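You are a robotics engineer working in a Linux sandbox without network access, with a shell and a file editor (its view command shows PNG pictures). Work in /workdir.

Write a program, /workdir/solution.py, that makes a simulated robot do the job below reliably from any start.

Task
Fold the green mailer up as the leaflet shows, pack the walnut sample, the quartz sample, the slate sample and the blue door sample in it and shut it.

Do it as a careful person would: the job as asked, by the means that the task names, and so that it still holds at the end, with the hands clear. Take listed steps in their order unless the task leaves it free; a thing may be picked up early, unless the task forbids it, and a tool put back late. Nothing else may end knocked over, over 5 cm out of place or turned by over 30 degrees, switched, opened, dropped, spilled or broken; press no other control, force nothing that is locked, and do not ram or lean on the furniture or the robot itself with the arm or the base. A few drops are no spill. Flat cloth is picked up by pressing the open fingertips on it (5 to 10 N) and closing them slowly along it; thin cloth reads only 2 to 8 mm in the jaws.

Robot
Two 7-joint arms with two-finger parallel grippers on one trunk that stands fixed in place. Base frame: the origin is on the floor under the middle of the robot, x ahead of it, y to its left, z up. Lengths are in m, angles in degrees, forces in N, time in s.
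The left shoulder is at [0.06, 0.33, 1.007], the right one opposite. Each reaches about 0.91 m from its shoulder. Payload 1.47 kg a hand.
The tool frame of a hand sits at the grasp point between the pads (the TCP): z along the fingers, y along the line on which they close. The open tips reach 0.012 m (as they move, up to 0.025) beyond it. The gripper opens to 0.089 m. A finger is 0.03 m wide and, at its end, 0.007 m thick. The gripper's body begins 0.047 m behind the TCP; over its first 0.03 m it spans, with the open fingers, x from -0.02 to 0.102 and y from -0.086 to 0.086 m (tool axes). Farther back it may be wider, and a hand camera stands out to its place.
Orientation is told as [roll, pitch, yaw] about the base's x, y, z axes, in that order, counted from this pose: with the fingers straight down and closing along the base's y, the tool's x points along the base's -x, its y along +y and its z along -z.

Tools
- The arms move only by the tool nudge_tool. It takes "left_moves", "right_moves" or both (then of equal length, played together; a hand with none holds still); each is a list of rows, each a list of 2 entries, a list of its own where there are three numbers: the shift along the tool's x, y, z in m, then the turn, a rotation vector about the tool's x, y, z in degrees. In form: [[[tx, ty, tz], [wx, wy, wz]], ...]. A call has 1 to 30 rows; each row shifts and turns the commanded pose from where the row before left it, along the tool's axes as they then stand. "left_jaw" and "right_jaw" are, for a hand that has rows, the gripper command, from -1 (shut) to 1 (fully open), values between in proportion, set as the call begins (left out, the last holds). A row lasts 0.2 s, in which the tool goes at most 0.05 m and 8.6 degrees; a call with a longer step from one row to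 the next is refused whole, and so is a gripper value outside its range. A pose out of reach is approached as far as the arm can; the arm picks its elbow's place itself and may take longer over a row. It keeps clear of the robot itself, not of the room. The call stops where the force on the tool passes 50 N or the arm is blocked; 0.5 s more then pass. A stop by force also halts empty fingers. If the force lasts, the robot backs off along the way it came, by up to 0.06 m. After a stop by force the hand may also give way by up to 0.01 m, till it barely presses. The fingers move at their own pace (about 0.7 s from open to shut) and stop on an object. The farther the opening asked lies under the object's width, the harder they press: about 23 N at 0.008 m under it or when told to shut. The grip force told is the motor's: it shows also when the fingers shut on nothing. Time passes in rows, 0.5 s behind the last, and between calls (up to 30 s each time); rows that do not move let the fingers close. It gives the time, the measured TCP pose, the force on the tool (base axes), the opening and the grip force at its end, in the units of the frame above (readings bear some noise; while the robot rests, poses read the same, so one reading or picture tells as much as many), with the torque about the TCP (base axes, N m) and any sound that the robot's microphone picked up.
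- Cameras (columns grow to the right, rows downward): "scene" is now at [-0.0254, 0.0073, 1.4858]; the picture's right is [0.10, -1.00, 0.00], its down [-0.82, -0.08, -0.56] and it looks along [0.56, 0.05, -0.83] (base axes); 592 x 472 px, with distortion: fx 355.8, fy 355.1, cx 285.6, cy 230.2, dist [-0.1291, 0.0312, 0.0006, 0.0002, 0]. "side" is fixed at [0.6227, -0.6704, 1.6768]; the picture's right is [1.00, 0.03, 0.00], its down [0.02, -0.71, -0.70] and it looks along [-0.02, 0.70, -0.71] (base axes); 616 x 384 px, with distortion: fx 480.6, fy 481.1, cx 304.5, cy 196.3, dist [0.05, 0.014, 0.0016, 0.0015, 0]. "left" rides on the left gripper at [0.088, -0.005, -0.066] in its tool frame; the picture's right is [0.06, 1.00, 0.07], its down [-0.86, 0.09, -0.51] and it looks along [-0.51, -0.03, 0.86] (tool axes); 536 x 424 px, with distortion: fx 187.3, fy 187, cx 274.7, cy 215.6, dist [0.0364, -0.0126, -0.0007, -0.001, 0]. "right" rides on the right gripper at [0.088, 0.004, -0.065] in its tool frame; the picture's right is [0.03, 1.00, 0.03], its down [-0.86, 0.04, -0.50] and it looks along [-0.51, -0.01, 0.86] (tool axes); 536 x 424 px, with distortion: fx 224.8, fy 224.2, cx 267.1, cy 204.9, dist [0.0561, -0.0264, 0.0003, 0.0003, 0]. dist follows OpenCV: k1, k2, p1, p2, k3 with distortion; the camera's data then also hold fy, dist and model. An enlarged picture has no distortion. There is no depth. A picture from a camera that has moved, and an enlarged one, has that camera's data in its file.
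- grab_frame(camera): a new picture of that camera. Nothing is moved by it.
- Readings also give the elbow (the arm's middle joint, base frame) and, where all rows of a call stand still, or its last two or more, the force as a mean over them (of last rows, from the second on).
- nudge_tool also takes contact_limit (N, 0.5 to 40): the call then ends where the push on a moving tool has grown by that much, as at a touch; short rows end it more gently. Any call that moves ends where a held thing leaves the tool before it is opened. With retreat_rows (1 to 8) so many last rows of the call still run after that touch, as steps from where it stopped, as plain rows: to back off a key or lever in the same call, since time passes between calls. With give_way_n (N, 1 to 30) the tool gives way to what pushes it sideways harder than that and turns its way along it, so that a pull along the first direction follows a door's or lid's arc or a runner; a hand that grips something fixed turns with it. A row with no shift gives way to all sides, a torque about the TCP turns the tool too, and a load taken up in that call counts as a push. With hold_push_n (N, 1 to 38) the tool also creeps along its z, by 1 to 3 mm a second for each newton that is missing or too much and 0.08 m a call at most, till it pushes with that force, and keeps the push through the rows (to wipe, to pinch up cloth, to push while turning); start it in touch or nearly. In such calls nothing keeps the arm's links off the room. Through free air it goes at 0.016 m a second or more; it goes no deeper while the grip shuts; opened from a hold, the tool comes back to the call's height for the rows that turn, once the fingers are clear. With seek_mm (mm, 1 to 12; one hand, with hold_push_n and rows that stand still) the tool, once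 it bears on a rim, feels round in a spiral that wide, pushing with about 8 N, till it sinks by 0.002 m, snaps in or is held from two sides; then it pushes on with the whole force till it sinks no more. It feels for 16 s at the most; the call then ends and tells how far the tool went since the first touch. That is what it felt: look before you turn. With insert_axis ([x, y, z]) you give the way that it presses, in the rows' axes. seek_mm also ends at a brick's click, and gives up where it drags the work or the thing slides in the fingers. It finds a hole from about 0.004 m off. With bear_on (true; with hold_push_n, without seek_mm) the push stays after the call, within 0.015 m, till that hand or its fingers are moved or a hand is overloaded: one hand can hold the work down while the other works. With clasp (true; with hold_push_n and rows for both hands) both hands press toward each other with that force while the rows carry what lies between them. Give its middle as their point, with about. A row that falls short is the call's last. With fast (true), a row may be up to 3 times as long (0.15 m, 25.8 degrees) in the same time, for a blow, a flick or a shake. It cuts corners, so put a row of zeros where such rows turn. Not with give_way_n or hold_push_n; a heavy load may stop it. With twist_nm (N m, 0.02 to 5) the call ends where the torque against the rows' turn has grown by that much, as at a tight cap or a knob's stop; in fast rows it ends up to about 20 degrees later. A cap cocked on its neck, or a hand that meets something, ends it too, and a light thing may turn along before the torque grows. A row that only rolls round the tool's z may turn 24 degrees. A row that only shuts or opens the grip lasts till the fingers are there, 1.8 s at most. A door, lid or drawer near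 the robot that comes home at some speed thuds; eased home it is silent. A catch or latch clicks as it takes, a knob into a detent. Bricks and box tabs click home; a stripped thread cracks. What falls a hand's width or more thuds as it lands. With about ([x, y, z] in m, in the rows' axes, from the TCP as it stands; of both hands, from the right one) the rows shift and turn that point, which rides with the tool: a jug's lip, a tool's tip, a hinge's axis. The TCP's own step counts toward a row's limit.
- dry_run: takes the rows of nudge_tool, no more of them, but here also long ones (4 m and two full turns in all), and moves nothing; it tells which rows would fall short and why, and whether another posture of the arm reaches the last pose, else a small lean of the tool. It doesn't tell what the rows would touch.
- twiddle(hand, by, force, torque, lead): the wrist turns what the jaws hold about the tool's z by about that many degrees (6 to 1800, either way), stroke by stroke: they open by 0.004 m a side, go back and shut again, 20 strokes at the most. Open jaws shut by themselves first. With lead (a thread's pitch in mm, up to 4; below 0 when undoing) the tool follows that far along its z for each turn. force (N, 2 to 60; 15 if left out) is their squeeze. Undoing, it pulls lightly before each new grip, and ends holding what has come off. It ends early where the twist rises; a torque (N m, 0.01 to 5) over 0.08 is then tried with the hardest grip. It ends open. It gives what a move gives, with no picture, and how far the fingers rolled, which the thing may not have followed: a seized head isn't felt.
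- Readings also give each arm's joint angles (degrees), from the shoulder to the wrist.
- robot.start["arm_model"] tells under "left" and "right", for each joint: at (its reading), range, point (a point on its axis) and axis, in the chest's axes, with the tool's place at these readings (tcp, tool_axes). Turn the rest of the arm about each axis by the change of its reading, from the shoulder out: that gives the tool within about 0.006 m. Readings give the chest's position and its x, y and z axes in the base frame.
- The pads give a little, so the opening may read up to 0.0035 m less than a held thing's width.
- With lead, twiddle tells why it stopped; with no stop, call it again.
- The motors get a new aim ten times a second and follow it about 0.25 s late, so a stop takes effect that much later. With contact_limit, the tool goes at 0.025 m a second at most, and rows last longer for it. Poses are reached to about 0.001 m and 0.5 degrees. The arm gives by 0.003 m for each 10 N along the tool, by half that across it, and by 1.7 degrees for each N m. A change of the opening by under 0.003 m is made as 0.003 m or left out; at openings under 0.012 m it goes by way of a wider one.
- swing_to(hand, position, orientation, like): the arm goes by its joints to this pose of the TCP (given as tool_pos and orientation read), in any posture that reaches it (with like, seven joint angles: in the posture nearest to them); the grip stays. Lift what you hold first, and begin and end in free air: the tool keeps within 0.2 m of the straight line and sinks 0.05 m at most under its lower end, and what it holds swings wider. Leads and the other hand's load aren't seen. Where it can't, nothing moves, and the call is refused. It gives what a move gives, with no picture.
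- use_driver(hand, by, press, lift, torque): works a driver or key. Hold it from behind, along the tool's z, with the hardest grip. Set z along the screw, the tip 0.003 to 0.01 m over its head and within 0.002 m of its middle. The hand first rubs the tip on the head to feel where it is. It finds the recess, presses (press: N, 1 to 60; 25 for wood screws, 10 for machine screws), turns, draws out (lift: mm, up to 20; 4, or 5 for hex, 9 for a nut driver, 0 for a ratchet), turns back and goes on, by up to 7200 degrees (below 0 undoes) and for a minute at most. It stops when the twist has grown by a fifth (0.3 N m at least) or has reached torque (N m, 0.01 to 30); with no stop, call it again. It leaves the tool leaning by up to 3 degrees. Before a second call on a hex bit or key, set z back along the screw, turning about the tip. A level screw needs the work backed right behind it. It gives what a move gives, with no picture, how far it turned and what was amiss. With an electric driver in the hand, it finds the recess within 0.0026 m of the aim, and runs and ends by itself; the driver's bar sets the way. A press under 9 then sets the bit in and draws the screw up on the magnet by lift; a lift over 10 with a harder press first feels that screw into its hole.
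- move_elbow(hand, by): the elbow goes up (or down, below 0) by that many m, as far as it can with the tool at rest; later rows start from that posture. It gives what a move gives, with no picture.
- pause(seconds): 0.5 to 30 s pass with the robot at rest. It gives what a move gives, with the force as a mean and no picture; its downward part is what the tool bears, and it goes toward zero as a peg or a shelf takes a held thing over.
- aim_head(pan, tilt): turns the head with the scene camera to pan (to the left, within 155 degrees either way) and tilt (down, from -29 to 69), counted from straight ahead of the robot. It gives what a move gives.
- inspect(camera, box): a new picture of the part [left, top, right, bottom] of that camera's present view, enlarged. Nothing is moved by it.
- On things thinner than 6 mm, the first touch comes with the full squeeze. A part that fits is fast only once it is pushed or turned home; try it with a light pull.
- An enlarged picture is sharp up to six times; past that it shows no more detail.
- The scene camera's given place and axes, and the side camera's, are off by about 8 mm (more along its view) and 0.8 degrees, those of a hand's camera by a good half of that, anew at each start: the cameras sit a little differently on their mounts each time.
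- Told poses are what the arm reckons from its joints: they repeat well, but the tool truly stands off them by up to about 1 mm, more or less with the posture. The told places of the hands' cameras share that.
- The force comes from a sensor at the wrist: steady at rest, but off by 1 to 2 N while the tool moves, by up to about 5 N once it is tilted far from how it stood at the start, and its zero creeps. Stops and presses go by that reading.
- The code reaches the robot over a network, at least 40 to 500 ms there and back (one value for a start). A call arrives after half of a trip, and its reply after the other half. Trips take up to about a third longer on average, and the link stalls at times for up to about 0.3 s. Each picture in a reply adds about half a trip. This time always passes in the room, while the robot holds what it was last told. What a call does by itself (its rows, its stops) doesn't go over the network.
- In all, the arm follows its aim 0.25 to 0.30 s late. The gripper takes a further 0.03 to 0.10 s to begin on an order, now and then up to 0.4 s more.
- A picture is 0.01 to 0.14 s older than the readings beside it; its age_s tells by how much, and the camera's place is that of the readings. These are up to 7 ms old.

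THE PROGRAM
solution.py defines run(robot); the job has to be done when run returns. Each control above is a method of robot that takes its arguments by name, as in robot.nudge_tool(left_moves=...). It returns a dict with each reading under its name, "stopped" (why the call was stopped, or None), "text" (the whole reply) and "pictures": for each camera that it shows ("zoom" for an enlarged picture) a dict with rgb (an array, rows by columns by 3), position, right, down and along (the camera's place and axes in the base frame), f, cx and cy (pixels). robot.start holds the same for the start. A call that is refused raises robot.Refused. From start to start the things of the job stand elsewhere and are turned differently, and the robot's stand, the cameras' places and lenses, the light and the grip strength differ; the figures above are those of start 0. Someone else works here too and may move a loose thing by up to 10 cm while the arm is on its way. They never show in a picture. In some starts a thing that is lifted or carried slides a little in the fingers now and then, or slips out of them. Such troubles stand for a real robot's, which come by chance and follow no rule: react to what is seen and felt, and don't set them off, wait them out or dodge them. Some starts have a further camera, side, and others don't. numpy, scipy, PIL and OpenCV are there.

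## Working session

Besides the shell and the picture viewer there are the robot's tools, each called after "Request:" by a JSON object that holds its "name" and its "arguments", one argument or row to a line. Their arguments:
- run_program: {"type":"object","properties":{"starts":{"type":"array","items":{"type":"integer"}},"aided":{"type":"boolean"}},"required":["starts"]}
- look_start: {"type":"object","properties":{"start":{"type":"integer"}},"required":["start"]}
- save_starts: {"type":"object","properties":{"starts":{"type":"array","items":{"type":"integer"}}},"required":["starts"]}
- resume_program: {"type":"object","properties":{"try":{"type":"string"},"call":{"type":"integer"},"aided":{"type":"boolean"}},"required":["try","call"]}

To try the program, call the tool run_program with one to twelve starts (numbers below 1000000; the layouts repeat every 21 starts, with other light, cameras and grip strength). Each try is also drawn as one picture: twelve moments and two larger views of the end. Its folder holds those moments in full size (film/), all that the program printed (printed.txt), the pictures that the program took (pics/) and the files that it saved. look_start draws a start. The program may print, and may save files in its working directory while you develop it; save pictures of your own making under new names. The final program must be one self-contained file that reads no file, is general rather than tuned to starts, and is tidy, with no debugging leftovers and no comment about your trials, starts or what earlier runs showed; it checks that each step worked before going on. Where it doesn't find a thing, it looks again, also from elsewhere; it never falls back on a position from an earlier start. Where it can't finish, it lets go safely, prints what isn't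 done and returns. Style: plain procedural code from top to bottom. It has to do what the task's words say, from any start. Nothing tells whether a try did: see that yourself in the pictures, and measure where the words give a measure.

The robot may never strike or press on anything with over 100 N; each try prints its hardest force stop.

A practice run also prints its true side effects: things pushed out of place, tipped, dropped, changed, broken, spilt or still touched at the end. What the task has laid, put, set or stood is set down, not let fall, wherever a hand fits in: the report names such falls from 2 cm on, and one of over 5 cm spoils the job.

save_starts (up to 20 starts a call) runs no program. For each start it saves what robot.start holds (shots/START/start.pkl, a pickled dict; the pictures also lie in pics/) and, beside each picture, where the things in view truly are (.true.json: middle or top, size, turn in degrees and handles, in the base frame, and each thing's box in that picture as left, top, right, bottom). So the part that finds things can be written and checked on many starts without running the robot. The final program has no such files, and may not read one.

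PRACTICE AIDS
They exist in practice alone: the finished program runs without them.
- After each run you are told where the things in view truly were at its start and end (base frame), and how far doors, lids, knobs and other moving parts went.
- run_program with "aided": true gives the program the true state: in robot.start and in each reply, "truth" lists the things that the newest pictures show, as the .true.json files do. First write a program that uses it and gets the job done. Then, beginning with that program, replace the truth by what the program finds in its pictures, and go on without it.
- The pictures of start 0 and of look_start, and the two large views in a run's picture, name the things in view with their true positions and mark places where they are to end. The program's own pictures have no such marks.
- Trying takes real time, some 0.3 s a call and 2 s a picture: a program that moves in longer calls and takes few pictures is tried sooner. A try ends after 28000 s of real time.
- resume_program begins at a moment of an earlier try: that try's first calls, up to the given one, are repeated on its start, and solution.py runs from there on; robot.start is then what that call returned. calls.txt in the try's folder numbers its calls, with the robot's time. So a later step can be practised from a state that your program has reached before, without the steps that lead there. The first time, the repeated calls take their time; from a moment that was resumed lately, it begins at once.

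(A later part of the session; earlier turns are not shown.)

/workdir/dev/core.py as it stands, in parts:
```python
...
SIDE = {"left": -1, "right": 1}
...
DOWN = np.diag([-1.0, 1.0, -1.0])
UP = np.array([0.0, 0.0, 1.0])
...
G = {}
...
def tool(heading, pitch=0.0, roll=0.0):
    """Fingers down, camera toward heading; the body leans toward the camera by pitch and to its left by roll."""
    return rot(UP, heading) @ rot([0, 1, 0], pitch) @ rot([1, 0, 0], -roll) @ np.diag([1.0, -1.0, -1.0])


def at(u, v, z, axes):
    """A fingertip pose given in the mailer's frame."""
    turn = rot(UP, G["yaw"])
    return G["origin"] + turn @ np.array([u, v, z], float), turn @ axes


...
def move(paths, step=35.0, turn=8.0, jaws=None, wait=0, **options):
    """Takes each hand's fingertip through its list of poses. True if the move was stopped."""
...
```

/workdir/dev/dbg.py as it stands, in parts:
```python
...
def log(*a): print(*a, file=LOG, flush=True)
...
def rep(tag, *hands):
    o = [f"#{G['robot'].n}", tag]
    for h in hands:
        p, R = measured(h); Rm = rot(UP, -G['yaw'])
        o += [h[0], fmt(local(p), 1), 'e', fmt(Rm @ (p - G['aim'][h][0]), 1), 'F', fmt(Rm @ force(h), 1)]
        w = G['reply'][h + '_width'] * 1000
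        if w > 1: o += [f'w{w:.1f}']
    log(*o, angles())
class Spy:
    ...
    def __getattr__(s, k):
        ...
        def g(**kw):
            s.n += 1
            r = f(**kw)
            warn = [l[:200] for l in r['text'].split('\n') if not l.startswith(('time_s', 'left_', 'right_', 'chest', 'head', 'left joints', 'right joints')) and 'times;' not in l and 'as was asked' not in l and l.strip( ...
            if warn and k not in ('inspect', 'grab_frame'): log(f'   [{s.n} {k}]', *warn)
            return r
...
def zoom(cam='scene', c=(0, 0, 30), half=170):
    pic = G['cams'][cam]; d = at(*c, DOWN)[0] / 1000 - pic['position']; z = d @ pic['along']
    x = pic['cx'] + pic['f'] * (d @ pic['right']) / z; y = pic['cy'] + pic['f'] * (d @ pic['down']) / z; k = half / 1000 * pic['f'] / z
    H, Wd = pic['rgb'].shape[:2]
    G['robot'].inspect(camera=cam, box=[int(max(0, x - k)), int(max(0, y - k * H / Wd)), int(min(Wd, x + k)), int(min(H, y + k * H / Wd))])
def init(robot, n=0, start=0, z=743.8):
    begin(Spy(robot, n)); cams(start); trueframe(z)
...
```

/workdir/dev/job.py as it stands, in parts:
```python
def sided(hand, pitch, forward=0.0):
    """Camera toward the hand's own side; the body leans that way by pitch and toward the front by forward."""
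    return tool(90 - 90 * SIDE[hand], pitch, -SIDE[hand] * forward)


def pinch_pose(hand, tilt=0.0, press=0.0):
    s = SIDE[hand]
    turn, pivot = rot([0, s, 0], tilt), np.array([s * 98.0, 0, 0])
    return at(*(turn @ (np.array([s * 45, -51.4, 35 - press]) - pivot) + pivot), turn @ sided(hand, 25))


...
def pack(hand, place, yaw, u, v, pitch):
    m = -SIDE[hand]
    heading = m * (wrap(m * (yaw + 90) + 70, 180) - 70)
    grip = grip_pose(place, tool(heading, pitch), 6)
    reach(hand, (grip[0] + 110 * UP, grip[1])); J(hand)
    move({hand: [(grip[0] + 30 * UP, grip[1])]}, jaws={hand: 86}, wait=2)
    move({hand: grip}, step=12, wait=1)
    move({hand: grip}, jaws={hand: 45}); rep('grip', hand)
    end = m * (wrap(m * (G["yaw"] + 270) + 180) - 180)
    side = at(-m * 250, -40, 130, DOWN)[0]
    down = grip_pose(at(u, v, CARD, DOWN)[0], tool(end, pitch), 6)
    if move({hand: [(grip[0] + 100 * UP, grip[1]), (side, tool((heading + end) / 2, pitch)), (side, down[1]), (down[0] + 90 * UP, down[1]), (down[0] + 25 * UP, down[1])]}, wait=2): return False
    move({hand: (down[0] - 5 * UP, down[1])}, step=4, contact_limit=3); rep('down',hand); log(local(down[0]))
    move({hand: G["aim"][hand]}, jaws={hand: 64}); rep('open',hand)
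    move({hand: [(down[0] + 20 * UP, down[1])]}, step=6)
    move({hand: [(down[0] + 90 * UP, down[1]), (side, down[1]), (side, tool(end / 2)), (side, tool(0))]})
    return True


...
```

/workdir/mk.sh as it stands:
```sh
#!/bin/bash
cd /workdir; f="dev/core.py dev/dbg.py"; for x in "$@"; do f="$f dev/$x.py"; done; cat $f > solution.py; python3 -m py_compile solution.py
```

```bash
cd /workdir; ./lg 600
```

```text
   q right -11,10,-1,120,0,50,-12
#208 grip r 427.2,17.9,2.2 e -0.2,0.4,-0.3 F -0.0,0.4,0.1 w60.0 B=89 F=90 tuck flap=1 |-0,-0,0
   [209 nudge_tool] heard: thud stopped in row 9 (right hand): the held thing left the tool; the commanded pose is now the measured one
   [210 pause] heard: thud
```

View /tmp/m.png

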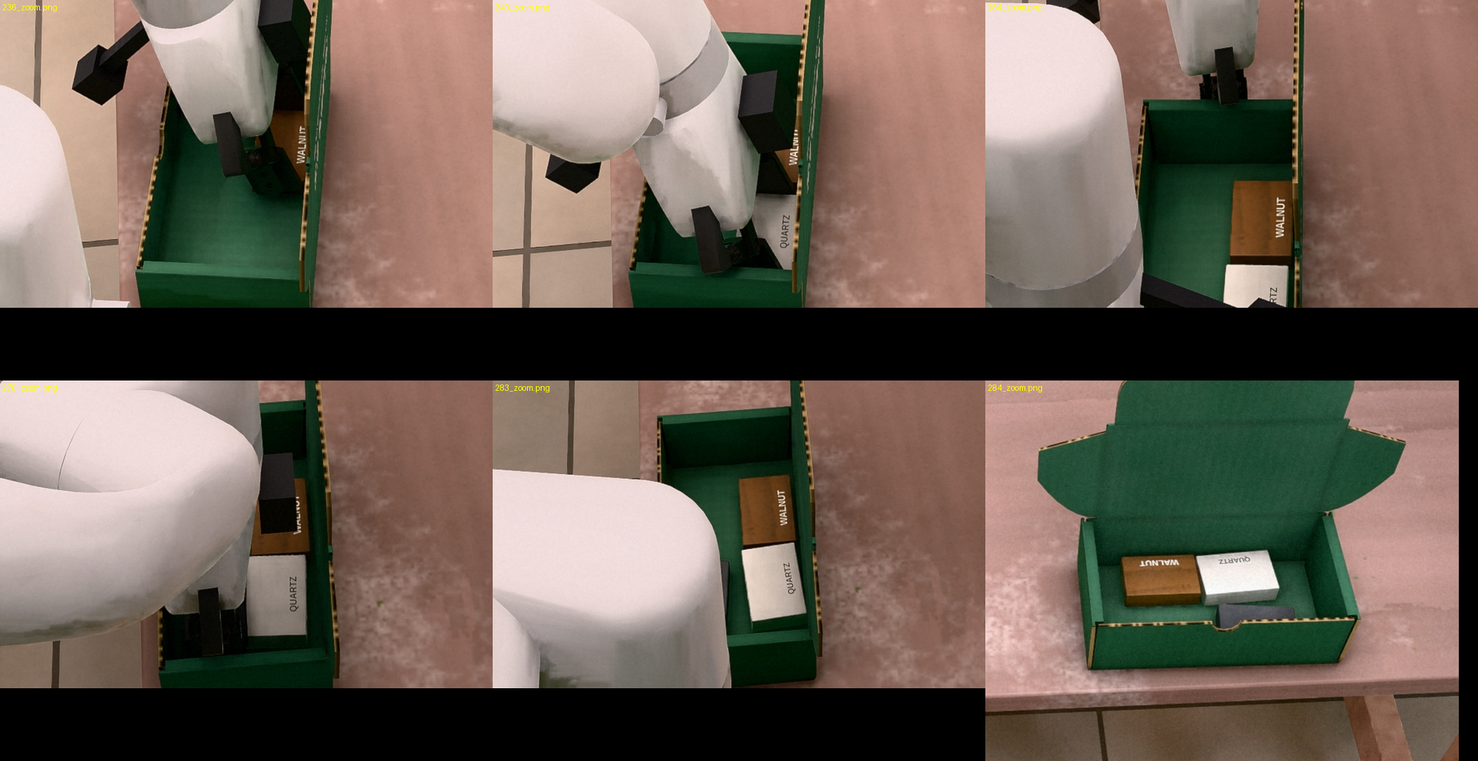

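```bash
cd /workdir
python3 - <<'E'
s=open('/workdir/dev/job.py').read()
s=s.replace("side = at(-m * 250, -40, 130, DOWN)[0]","side = at(-m * 250, -10, 110, DOWN)[0]; low = at(-m * 300, 60, 30, DOWN)[0]")
s=s.replace("(grip[0] + 100 * UP, grip[1]), (side, tool((heading + end) / 2, pitch)), (side, down[1])","(grip[0] + 25 * UP, grip[1]), (low, tool((heading + end) / 2, pitch)), (low, down[1]), (side, down[1])")
open('/workdir/dev/job.py','w').write(s)
E
./mk.sh model job x14
```

```text
(no output)
```

Request:
{"name": "resume_program", "arguments": {
  "try": "037_start0",
  "call": 204,
  "aided": true
}}

```text
start 0: the program ran to its end; ended at 613 s after 80 calls; force stops 1, the hardest at 127 N; side effects: none; picture: runs/039_start0/film.png
truly, at the start (base frame, m): green mailer middle [0.51, 0.157, 0.746], turned -84.0 degrees; walnut sample middle [0.625, 0.413, 0.752], turned -129.0 degrees; green mailer inside top [0.514, 0.157, 0.747], turned -84.0 degrees; quartz sample middle [0.732, -0.159, 0.752], turned -62.0 degrees; slate sample middle [0.794, -0.055, 0.752], turned 124.0 degrees; blue door sample middle [0.599, 0.499, 0.752], turned 50.0 degrees; green mailer left inner wall middle [0.491, 0.347, 0.746], turned to 0.0 degrees (shut 90.0, open 0.0); green mailer left wall top middle [0.494, 0.316, 0.746], turned to -0.0 degrees (shut 90.0, open 0.0); green mailer left outer wall middle [0.497, 0.284, 0.746], turned to -0.0 degrees (shut 90.0, open 0.0); green mailer left back ear middle [0.577, 0.281, 0.746], turned to 0.0 degrees (shut 90.0, open 0.0); green mailer left front ear middle [0.42, 0.266, 0.746], turned to -0.0 degrees (shut 90.0, open 0.0); green mailer left lid wing middle [0.658, 0.28, 0.746], turned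 to 0.0 degrees (shut 90.0, open 0.0); green mailer back wall middle [0.59, 0.165, 0.746], turned to -0.0 degrees (shut 90.0, open 0.0); green mailer front wall middle [0.43, 0.149, 0.746], turned to -0.0 degrees (shut 90.0, open 0.0); green mailer lid middle [0.669, 0.173, 0.746], turned to -0.0 degrees (shut 90.0, open 0.0)
truly, at the end (base frame, m): green mailer middle [0.555, -0.01, 0.746], turned -105.0 degrees; walnut sample middle [0.583, 0.021, 0.755], turned 78.0 degrees; green mailer inside top [0.559, -0.011, 0.747], turned -105.0 degrees; quartz sample middle [0.568, -0.048, 0.755], turned 78.0 degrees; slate sample middle [0.524, -0.04, 0.755], turned -101.0 degrees; blue door sample middle [0.536, 0.031, 0.755], turned -103.0 degrees; green mailer right lid wing middle [0.531, -0.093, 0.816], turned to 88.9 degrees (shut 90.0, open 0.0); green mailer left lid wing middle [0.575, 0.076, 0.816], turned to 88.0 degrees (shut 90.0, open 0.0); green mailer right wall top middle [0.531, -0.102, 0.803], turned to 92.1 degrees (shut 90.0, open 0.0); green mailer left wall top middle [0.579, 0.083, 0.804], turned to 91.9 degrees (shut 90.0, open 0.0); green mailer right outer wall middle [0.531, -0.105, 0.775], turned to 89.5 degrees (shut 90.0, open 0.0); green mailer right inner wall middle [0.532, -0.098, 0.775], turned to 87.2 degrees (shut 90.0, open 0.0); green mailer left outer wall middle [0.58, 0.086, 0.775], turned to 89.5 degrees (shut 90.0, open 0.0); green mailer right front ear middle [0.504, -0.094, 0.773], turned to 89.4 degrees (shut 90.0, open 0.0); green mailer left inner wall middle [0.578, 0.079, 0.775], turned to 87.4 degrees (shut 90.0, open 0.0); green mailer tuck flap middle [0.502, 0.004, 0.854], turned to 53.2 degrees (shut 90.0, open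 0.0)
truly, parts that move: green mailer left inner wall turns from 90 (shut) to 0 (open) degrees: 0 at the start, 0 to 87.4 on the way, 87.4 at the end; green mailer left wall top turns from 90 (shut) to 0 (open) degrees: -0 at the start, -0 to 93.9 on the way, 91.9 at the end; green mailer left outer wall turns from 90 (shut) to 0 (open) degrees: -0 at the start, -0 to 89.6 on the way, 89.5 at the end; green mailer left back ear turns from 90 (shut) to 0 (open) degrees: 0 at the start, 0 to 0 on the way, 0 at the end; green mailer left front ear turns from 90 (shut) to 0 (open) degrees: -0 at the start, -0 to 89.5 on the way, 89.5 at the end; green mailer left lid wing turns from 90 (shut) to 0 (open) degrees: 0 at the start, 0 to 149.7 on the way, 88 at the end; green mailer back wall turns from 90 (shut) to 0 (open) degrees: -0 at the start, -0 to 91.3 on the way, 91.3 at the end; green mailer front wall turns from 90 (shut) to 0 (open) degrees: -0 at the start, -0 to 91.3 on the way, 90.9 at the end
```

```bash
cd /workdir; ./lg 600
```

```text
   q right -11,10,-1,120,0,50,-12
#208 grip r 427.2,17.9,2.2 e -0.2,0.4,-0.3 F -0.0,0.4,0.1 w60.0 B=89 F=90 tuck flap=1 |-0,-0,0
#211 down r 35.7,-17.5,9.5 e 0.0,0.0,0.0 F -0.4,-0.0,0.5 w60.0 B=89 F=90 |-0,-0,0
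[ 35.  -18.    5.5]
#212 open r 34.7,-18.0,9.3 e -1.0,-0.4,-0.2 F 0.1,-0.1,0.2 w64.4 B=89 F=90 |-0,-0,0
#215 packed tuck flap=1 |-0,-0,0
   q left -17,23,0,101,0,56,-57
#219 grip l -501.7,52.9,2.8 e 0.1,-0.1,0.3 F -0.1,-0.9,0.9 w60.0 B=89 F=90 tuck flap=1 |-0,-0,0
#222 down l -35.0,-18.4,8.2 e 0.0,0.0,0.0 F 0.1,-0.5,0.9 w60.0 B=89 F=90 |-0,-0,0
[-35.  -18.    5.5]
#223 open l -35.0,-18.2,8.2 e -0.0,0.1,0.0 F 0.1,-0.5,0.2 w63.9 B=89 F=90 |-0,-0,0
#226 packed tuck flap=1 |-0,-0,0
#230 held r 44.1,-51.6,35.2 e -0.9,-0.2,7.2 F 2.7,-4.6,14.6 w3.2 B=90 F=90 |-0,-0,0
   q left -16,28,23,108,69,67,51
#232 pinch l -65.7,52.7,186.7 e 0.3,-0.3,0.6 F 0.1,-0.2,0.0 w3.2 B=90 F=90 tuck flap=1 |-0,-0,0
#233 T60 l -65.4,29.4,173.5 e 0.6,-0.3,0.6 F 0.1,-2.2,2.7 w3.2 B=89 F=90 tuck flap=59 |-0,1,0
   q left -21,20,27,128,98,63,-29
#234 T120 l -65.4,29.8,145.5 e 0.6,0.3,-0.6 F 0.3,-1.6,-0.1 w3.2 F=90 tuck flap=120 |-0,1,-1
   q left -22,40,25,123,100,81,-103
#238 rel l -178.0,53.4,226.6 e 0.7,0.3,-0.6 F 0.2,-0.1,0.3 w29.9 B=89 F=90 tuck flap=67 |-0,1,-1
   q left -19,42,21,97,63,69,48
#240 W30 l -123.0,39.1,113.3 e 0.3,1.1,-0.8 F 0.1,2.0,0.4 B=91 F=90 Lwg=20 |-0,1,0
#241 W60 l -112.2,22.1,112.1 e -0.4,0.7,-1.3 F -2.5,0.9,-0.6 B=91 F=91 Lwg=50 |-0,1,0 tilt 1
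#242 W90 l -93.6,17.4,115.1 e 0.0,1.0,-0.3 F -2.5,0.6,0.2 B=91 F=91 Lwg=90 |-0,1,0 tilt 1
#243 W120 l -74.7,25.0,119.0 e 0.8,0.7,-0.0 F -2.0,-1.1,-0.2 F=90 Lwg=129 |1,2,-1
#244 W150 l -60.6,36.1,118.5 e -0.2,0.5,-0.1 F -2.0,-1.7,0.2 F=90 Lwg=150 lid=-4 tuck flap=67 |1,2,-1
   q left -17,33,25,112,71,62,43
#247 rel B=89 F=90 lid=-1 tuck flap=67 |1,2,-1
   [252 nudge_tool] stops so far: 1, the hardest at 127 N stopped in row 4 (left hand): the force on the tool passed its limit at 127 N (the readings are from after the stop); the commanded pose is now the measured one
   [253 nudge_tool] stops so far: 1, the hardest at 127 N
   [254 nudge_tool] stops so far: 1, the hardest at 127 N
   q right -20,39,20,102,66,68,46
   [255 nudge_tool] stops so far: 1, the hardest at 127 N
#255 W30 r 122.7,37.4,115.3 e -0.6,-0.6,1.2 F 0.5,1.9,-0.3 F=91 Lwg=86 Rwg=20 |5,17,-7
   [256 nudge_tool] stops so far: 1, the hardest at 127 N
#256 W60 r 113.3,21.1,113.5 e 1.5,-0.2,0.2 F 2.2,2.2,-1.4 F=91 Lwg=86 Rwg=48 |5,17,-7
   [257 nudge_tool] stops so far: 1, the hardest at 127 N
#257 W90 r 94.6,15.4,115.7 e 1.0,-1.0,0.3 F 3.0,0.5,-0.3 F=91 Lwg=86 Rwg=101 |5,17,-7
   [258 nudge_tool] stops so far: 1, the hardest at 127 N
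#258 W120 r 74.5,23.9,120.2 e -0.9,-0.4,1.1 F 0.6,-1.0,0.5 F=91 lid=5 Rwg=133 |5,17,-7
   [259 nudge_tool] stops so far: 1, the hardest at 127 N
#259 W150 r 59.2,34.7,119.5 e -1.2,-0.9,0.9 F 0.6,-1.7,1.0 F=91 lid=2 Rwg=155 tuck flap=62 |5,17,-7
   [260 pause] stops so far: 1, the hardest at 127 N
   q right -17,31,25,115,74,61,41
   [262 nudge_tool] stops so far: 1, the hardest at 127 N
#262 rel B=89 F=91 Lwg=86 lid=5 tuck flap=62 |5,17,-7
   [263 nudge_tool] stops so far: 1, the hardest at 127 N
   [264 nudge_tool] stops so far: 1, the hardest at 127 N
   [265 nudge_tool] stops so far: 1, the hardest at 127 N
#265 free F=91 Lwg=86 Rwg=89 |4,23,-8
   [266 nudge_tool] stops so far: 1, the hardest at 127 N
   q left 9,33,18,81,17,62,97
   q right -5,24,22,109,53,43,74
   [267 nudge_tool] stops so far: 1, the hardest at 127 N
#267 L10 l -18.0,43.3,142.1 e -1.6,-0.1,-0.1 F 0.5,-0.6,3.0 w88.8 r 38.7,51.4,144.9 e -1.3,-0.6,1.4 F 0.2,-0.2,-0.4 B=90 Lwg=86 lid=15 Rwg=89 tuck flap=94 |-0,0,0
   [268 nudge_tool] stops so far: 1, the hardest at 127 N
#268 L26 l -18.2,24.9,121.0 e -1.8,0.3,0.7 F 0.0,-0.9,3.2 w88.8 r 38.5,28.5,141.6 e -1.5,-0.5,1.1 F 0.3,0.2,0.3 B=91 Lwg=86 lid=28 Rwg=89 tuck flap=106 |-0,0,0
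   [269 nudge_tool] stops so far: 1, the hardest at 127 N
#269 L40 l -18.1,13.1,99.4 e -1.8,-0.0,-0.4 F -1.0,-2.3,1.9 w88.8 r 39.0,9.0,134.2 e -1.0,-0.6,2.0 F 0.5,2.0,0.4 B=91 F=91 Lwg=87 lid=36 Rwg=89 tuck flap=111 |-0,0,-1
   [271 nudge_tool] stops so far: 1, the hardest at 127 N
#271 L54 l -17.6,5.3,77.8 e -1.2,-0.1,-0.4 F -0.3,-2.3,0.9 w88.8 r 38.9,-8.7,120.4 e -1.1,-1.1,1.7 F 0.5,1.4,0.8 B=91 F=91 Lwg=88 lid=51 Rwg=89 tuck flap=107 |2,2,-4
   [272 nudge_tool] stops so far: 1, the hardest at 127 N
#272 L65 l -17.8,0.3,62.9 e -1.4,0.2,2.0 F -0.1,-1.6,4.0 w89.2 r 38.6,-16.0,110.9 e -1.4,1.8,4.5 F 0.0,3.0,5.0 B=91 F=90 Lwg=88 lid=59 Rwg=89 tuck flap=100 |2,4,-5
   [274 nudge_tool] stops so far: 1, the hardest at 127 N
#274 out r 38.8,-18.6,108.1 e -1.2,-0.7,1.8 F 0.6,-0.0,2.3 B=91 F=90 Lwg=88 lid=62 Rwg=89 tuck flap=67 |2,2,-5
   [275 nudge_tool] stops so far: 1, the hardest at 127 N
#275 L75 r 38.6,-25.8,95.1 e -1.4,-0.9,1.6 F 0.1,0.5,1.6 B=91 F=90 Lwg=88 lid=72 Rwg=89 tuck flap=67 |3,1,-6
   [276 nudge_tool] stops so far: 1, the hardest at 127 N
#276 L85 r 38.8,-30.8,80.3 e -1.2,-1.1,1.1 F -0.2,0.8,1.4 B=91 F=90 Lwg=89 lid=82 Rwg=89 tuck flap=67 |3,1,-6
   [277 nudge_tool] stops so far: 1, the hardest at 127 N
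#277 L90 r 38.9,-31.0,76.0 e -1.1,0.1,4.3 F 0.8,-0.6,8.0 B=91 F=91 Lwg=89 lid=85 Rwg=89 tuck flap=54 |3,1,-6
   [278 nudge_tool] stops so far: 1, the hardest at 127 N
#278 L93 r 39.1,-31.1,74.9 e -0.9,0.5,7.2 F 3.0,-2.6,12.6 B=91 F=91 Lwg=89 lid=86 Rwg=89 tuck flap=49 |3,1,-6
   [279 nudge_tool] stops so far: 1, the hardest at 127 N
#279 L96 r 38.9,-31.2,74.2 e -1.1,0.7,10.7 F 5.0,-5.2,20.1 B=91 F=91 Lwg=89 lid=86 Rwg=89 tuck flap=43 |3,1,-6
   [280 pause] stops so far: 1, the hardest at 127 N
   [281 nudge_tool] stops so far: 1, the hardest at 127 N
#281 rel r 38.7,-29.0,88.3 e -1.3,-1.4,1.8 F 0.2,-0.3,0.9 B=91 F=91 Lwg=89 lid=77 Rwg=89 tuck flap=53 |3,1,-6
   [282 nudge_tool] stops so far: 1, the hardest at 127 N
#282 end Lwg=88 Rwg=89 tuck flap=53 |3,1,-6
   [283 pause] stops so far: 1, the hardest at 127 N
#283 end Lwg=88 Rwg=89 tuck flap=53 |3,1,-6
```

```bash
cd /workdir; sed -i "s/'as was asked' not in l/'as was asked' not in l and not l.startswith('stops so far')/" dev/dbg.py; grep -n "^25[0-4]\|^ *25[0-4]" runs/039_start0/calls.txt | cut -c1-250; ls runs/039_start0/film | tr '\n' ' '
```

```text
250:250 537.1 s nudge_tool
251:251 539.7 s nudge_tool
252:252 541.4 s nudge_tool
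253:253 542.6 s nudge_tool
254:254 545.4 s nudge_tool
00_424s.png 01_448s.png 02_448s.png 03_474s.png 04_501s.png 05_501s.png 06_528s.png 07_528s.png 08_559s.png 09_589s.png 10_589s.png 11_613s.png 
```

View /tmp/m.png

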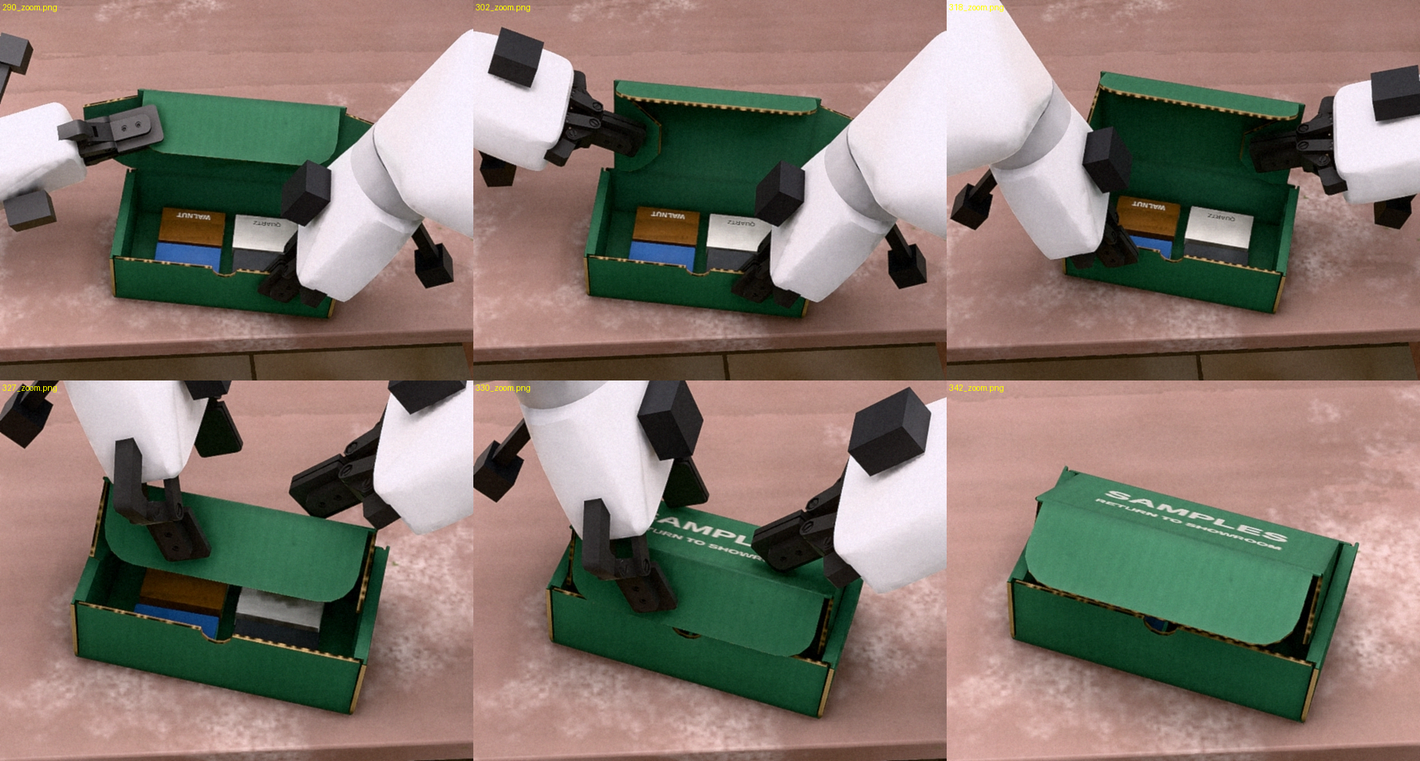

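```bash
cd /workdir
cat > dev/x15.py <<'E'
def run(robot):
    init(robot,250); Z=G['origin'][2]; G['quiet']=1
    hand='left'; s, axes = SIDE[hand], sided(hand, 25); rep('start'); log(G['origin'],G['yaw'])
    move({hand: [at(s * 170, -54, 110, axes)]}, jaws={hand: 30}); rep('a',hand)
    move({hand: [at(s * 60, -54, 90, axes)]}); rep('b',hand); zoom('side',(-60,0,100),130)
    move({hand: [at(s * 52, -54, 62, axes)]},step=10); rep('c',hand); zoom('side',(-60,0,100),130)
    move({hand: [at(s * 45, -54, 35, axes)]},step=10); rep('d',hand); zoom('side',(-60,0,100),130); zoom('scene',(-60,0,80),130)
    move({hand: pinch_pose(hand)}, jaws={hand: 0}, wait=3); rep('e',hand); zoom('side',(-60,0,100),130); zoom('scene',(-60,0,80),130)
E
./mk.sh model job x15
```

```text
(no output)
```

Request:
{"name": "resume_program", "arguments": {
  "try": "039_start0",
  "call": 250,
  "aided": true
}}

```text
start 0: the program ran to its end; ended at 548 s after 11 calls; force stops 0; side effects: none; picture: runs/040_start0/film.png
truly, at the start (base frame, m): green mailer middle [0.51, 0.157, 0.746], turned -84.0 degrees; walnut sample middle [0.625, 0.413, 0.752], turned -129.0 degrees; green mailer inside top [0.514, 0.157, 0.747], turned -84.0 degrees; quartz sample middle [0.732, -0.159, 0.752], turned -62.0 degrees; slate sample middle [0.794, -0.055, 0.752], turned 124.0 degrees; blue door sample middle [0.599, 0.499, 0.752], turned 50.0 degrees; green mailer left inner wall middle [0.491, 0.347, 0.746], turned to 0.0 degrees (shut 90.0, open 0.0); green mailer left wall top middle [0.494, 0.316, 0.746], turned to -0.0 degrees (shut 90.0, open 0.0); green mailer left outer wall middle [0.497, 0.284, 0.746], turned to -0.0 degrees (shut 90.0, open 0.0); green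 mailer left back ear middle [0.577, 0.281, 0.746], turned to 0.0 degrees (shut 90.0, open 0.0); green mailer left front ear middle [0.42, 0.266, 0.746], turned to -0.0 degrees (shut 90.0, open 0.0); green mailer left lid wing middle [0.658, 0.28, 0.746], turned to 0.0 degrees (shut 90.0, open 0.0); green mailer back wall middle [0.59, 0.165, 0.746], turned to -0.0 degrees (shut 90.0, open 0.0); green mailer front wall middle [0.43, 0.149, 0.746], turned to -0.0 degrees (shut 90.0, open 0.0); green mailer lid middle [0.669, 0.173, 0.746], turned to -0.0 degrees (shut 90.0, open 0.0)
truly, at the end (base frame, m): green mailer middle [0.553, -0.007, 0.746], turned -101.0 degrees; walnut sample middle [0.582, 0.024, 0.755], turned 80.0 degrees; green mailer inside top [0.557, -0.008, 0.747], turned -101.0 degrees; quartz sample middle [0.569, -0.045, 0.755], turned 79.0 degrees; slate sample middle [0.526, -0.038, 0.755], turned -100.0 degrees; blue door sample middle [0.539, 0.033, 0.755], turned -100.0 degrees; green mailer front wall middle [0.502, 0.003, 0.774], turned to 89.7 degrees (shut 90.0, open 0.0); green mailer left front ear middle [0.542, 0.092, 0.773], turned to 89.4 degrees (shut 90.0, open 0.0); green mailer left wall top middle [0.571, 0.087, 0.803], turned to 93.7 degrees (shut 90.0, open 0.0); green mailer left inner wall middle [0.57, 0.083, 0.775], turned to 85.6 degrees (shut 90.0, open 0.0); green mailer left outer wall middle [0.571, 0.09, 0.775], turned to 89.5 degrees (shut 90.0, open 0.0); green mailer left back ear middle [0.6, 0.081, 0.774], turned to 89.4 degrees (shut 90.0, open 0.0); green mailer left lid wing middle [0.596, 0.075, 0.852], turned to 85.9 degrees (shut 90.0, open 0.0); green mailer right lid wing middle [0.579, -0.122,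 0.854], turned to 0.0 degrees (shut 90.0, open 0.0); green mailer right wall top middle [0.534, -0.1, 0.803], turned to 93.9 degrees (shut 90.0, open 0.0); green mailer back wall middle [0.604, -0.017, 0.775], turned to 89.2 degrees (shut 90.0, open 0.0)
truly, parts that move: green mailer left inner wall turns from 90 (shut) to 0 (open) degrees: 0 at the start, 0 to 85.6 on the way, 85.6 at the end; green mailer left wall top turns from 90 (shut) to 0 (open) degrees: -0 at the start, -0 to 93.9 on the way, 93.7 at the end; green mailer left outer wall turns from 90 (shut) to 0 (open) degrees: -0 at the start, -0 to 89.5 on the way, 89.5 at the end; green mailer left back ear turns from 90 (shut) to 0 (open) degrees: 0 at the start, 0 to 89.4 on the way, 89.4 at the end; green mailer left front ear turns from 90 (shut) to 0 (open) degrees: -0 at the start, -0 to 89.4 on the way, 89.4 at the end; green mailer left lid wing turns from 90 (shut) to 0 (open) degrees: 0 at the start, 0 to 149.5 on the way, 85.9 at the end; green mailer back wall turns from 90 (shut) to 0 (open) degrees: -0 at the start, -0 to 91.3 on the way, 89.2 at the end; green mailer front wall turns from 90 (shut) to 0 (open) degrees: -0 at the start, -0 to 90.6 on the way, 89.7 at the end
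```

```bash
cd /workdir; ./lg 600
```

```text
#250 start F=90 Lwg=86 tuck flap=66 |-0,0,0
[531.6  -3.1 743.8] -91.42828823639309
#251 a l -169.7,-54.5,110.0 e 0.3,-0.5,0.0 F -0.3,-0.5,-0.2 w29.9 F=90 Lwg=86 tuck flap=66 |-0,0,0
#252 b l -59.7,-54.1,90.0 e 0.3,-0.1,0.0 F -0.2,-0.2,0.6 w29.9 B=89 F=90 Lwg=86 tuck flap=66 |-0,0,0
#254 c l -52.3,-52.5,65.4 e -0.3,1.5,3.4 F -1.0,-0.5,6.0 w30.4 F=90 Lwg=93 lid=13 tuck flap=66 |1,12,-7
#256 d l -45.0,-54.5,35.3 e -0.0,-0.5,0.3 F -0.1,-0.9,0.3 w30.4 B=89 F=90 Lwg=86 lid=6 |3,21,-10
#259 e l -44.5,-51.5,35.1 e 0.5,-0.1,0.1 F 0.0,-0.4,0.3 B=89 F=90 Lwg=86 lid=6 tuck flap=66 |3,21,-10
```

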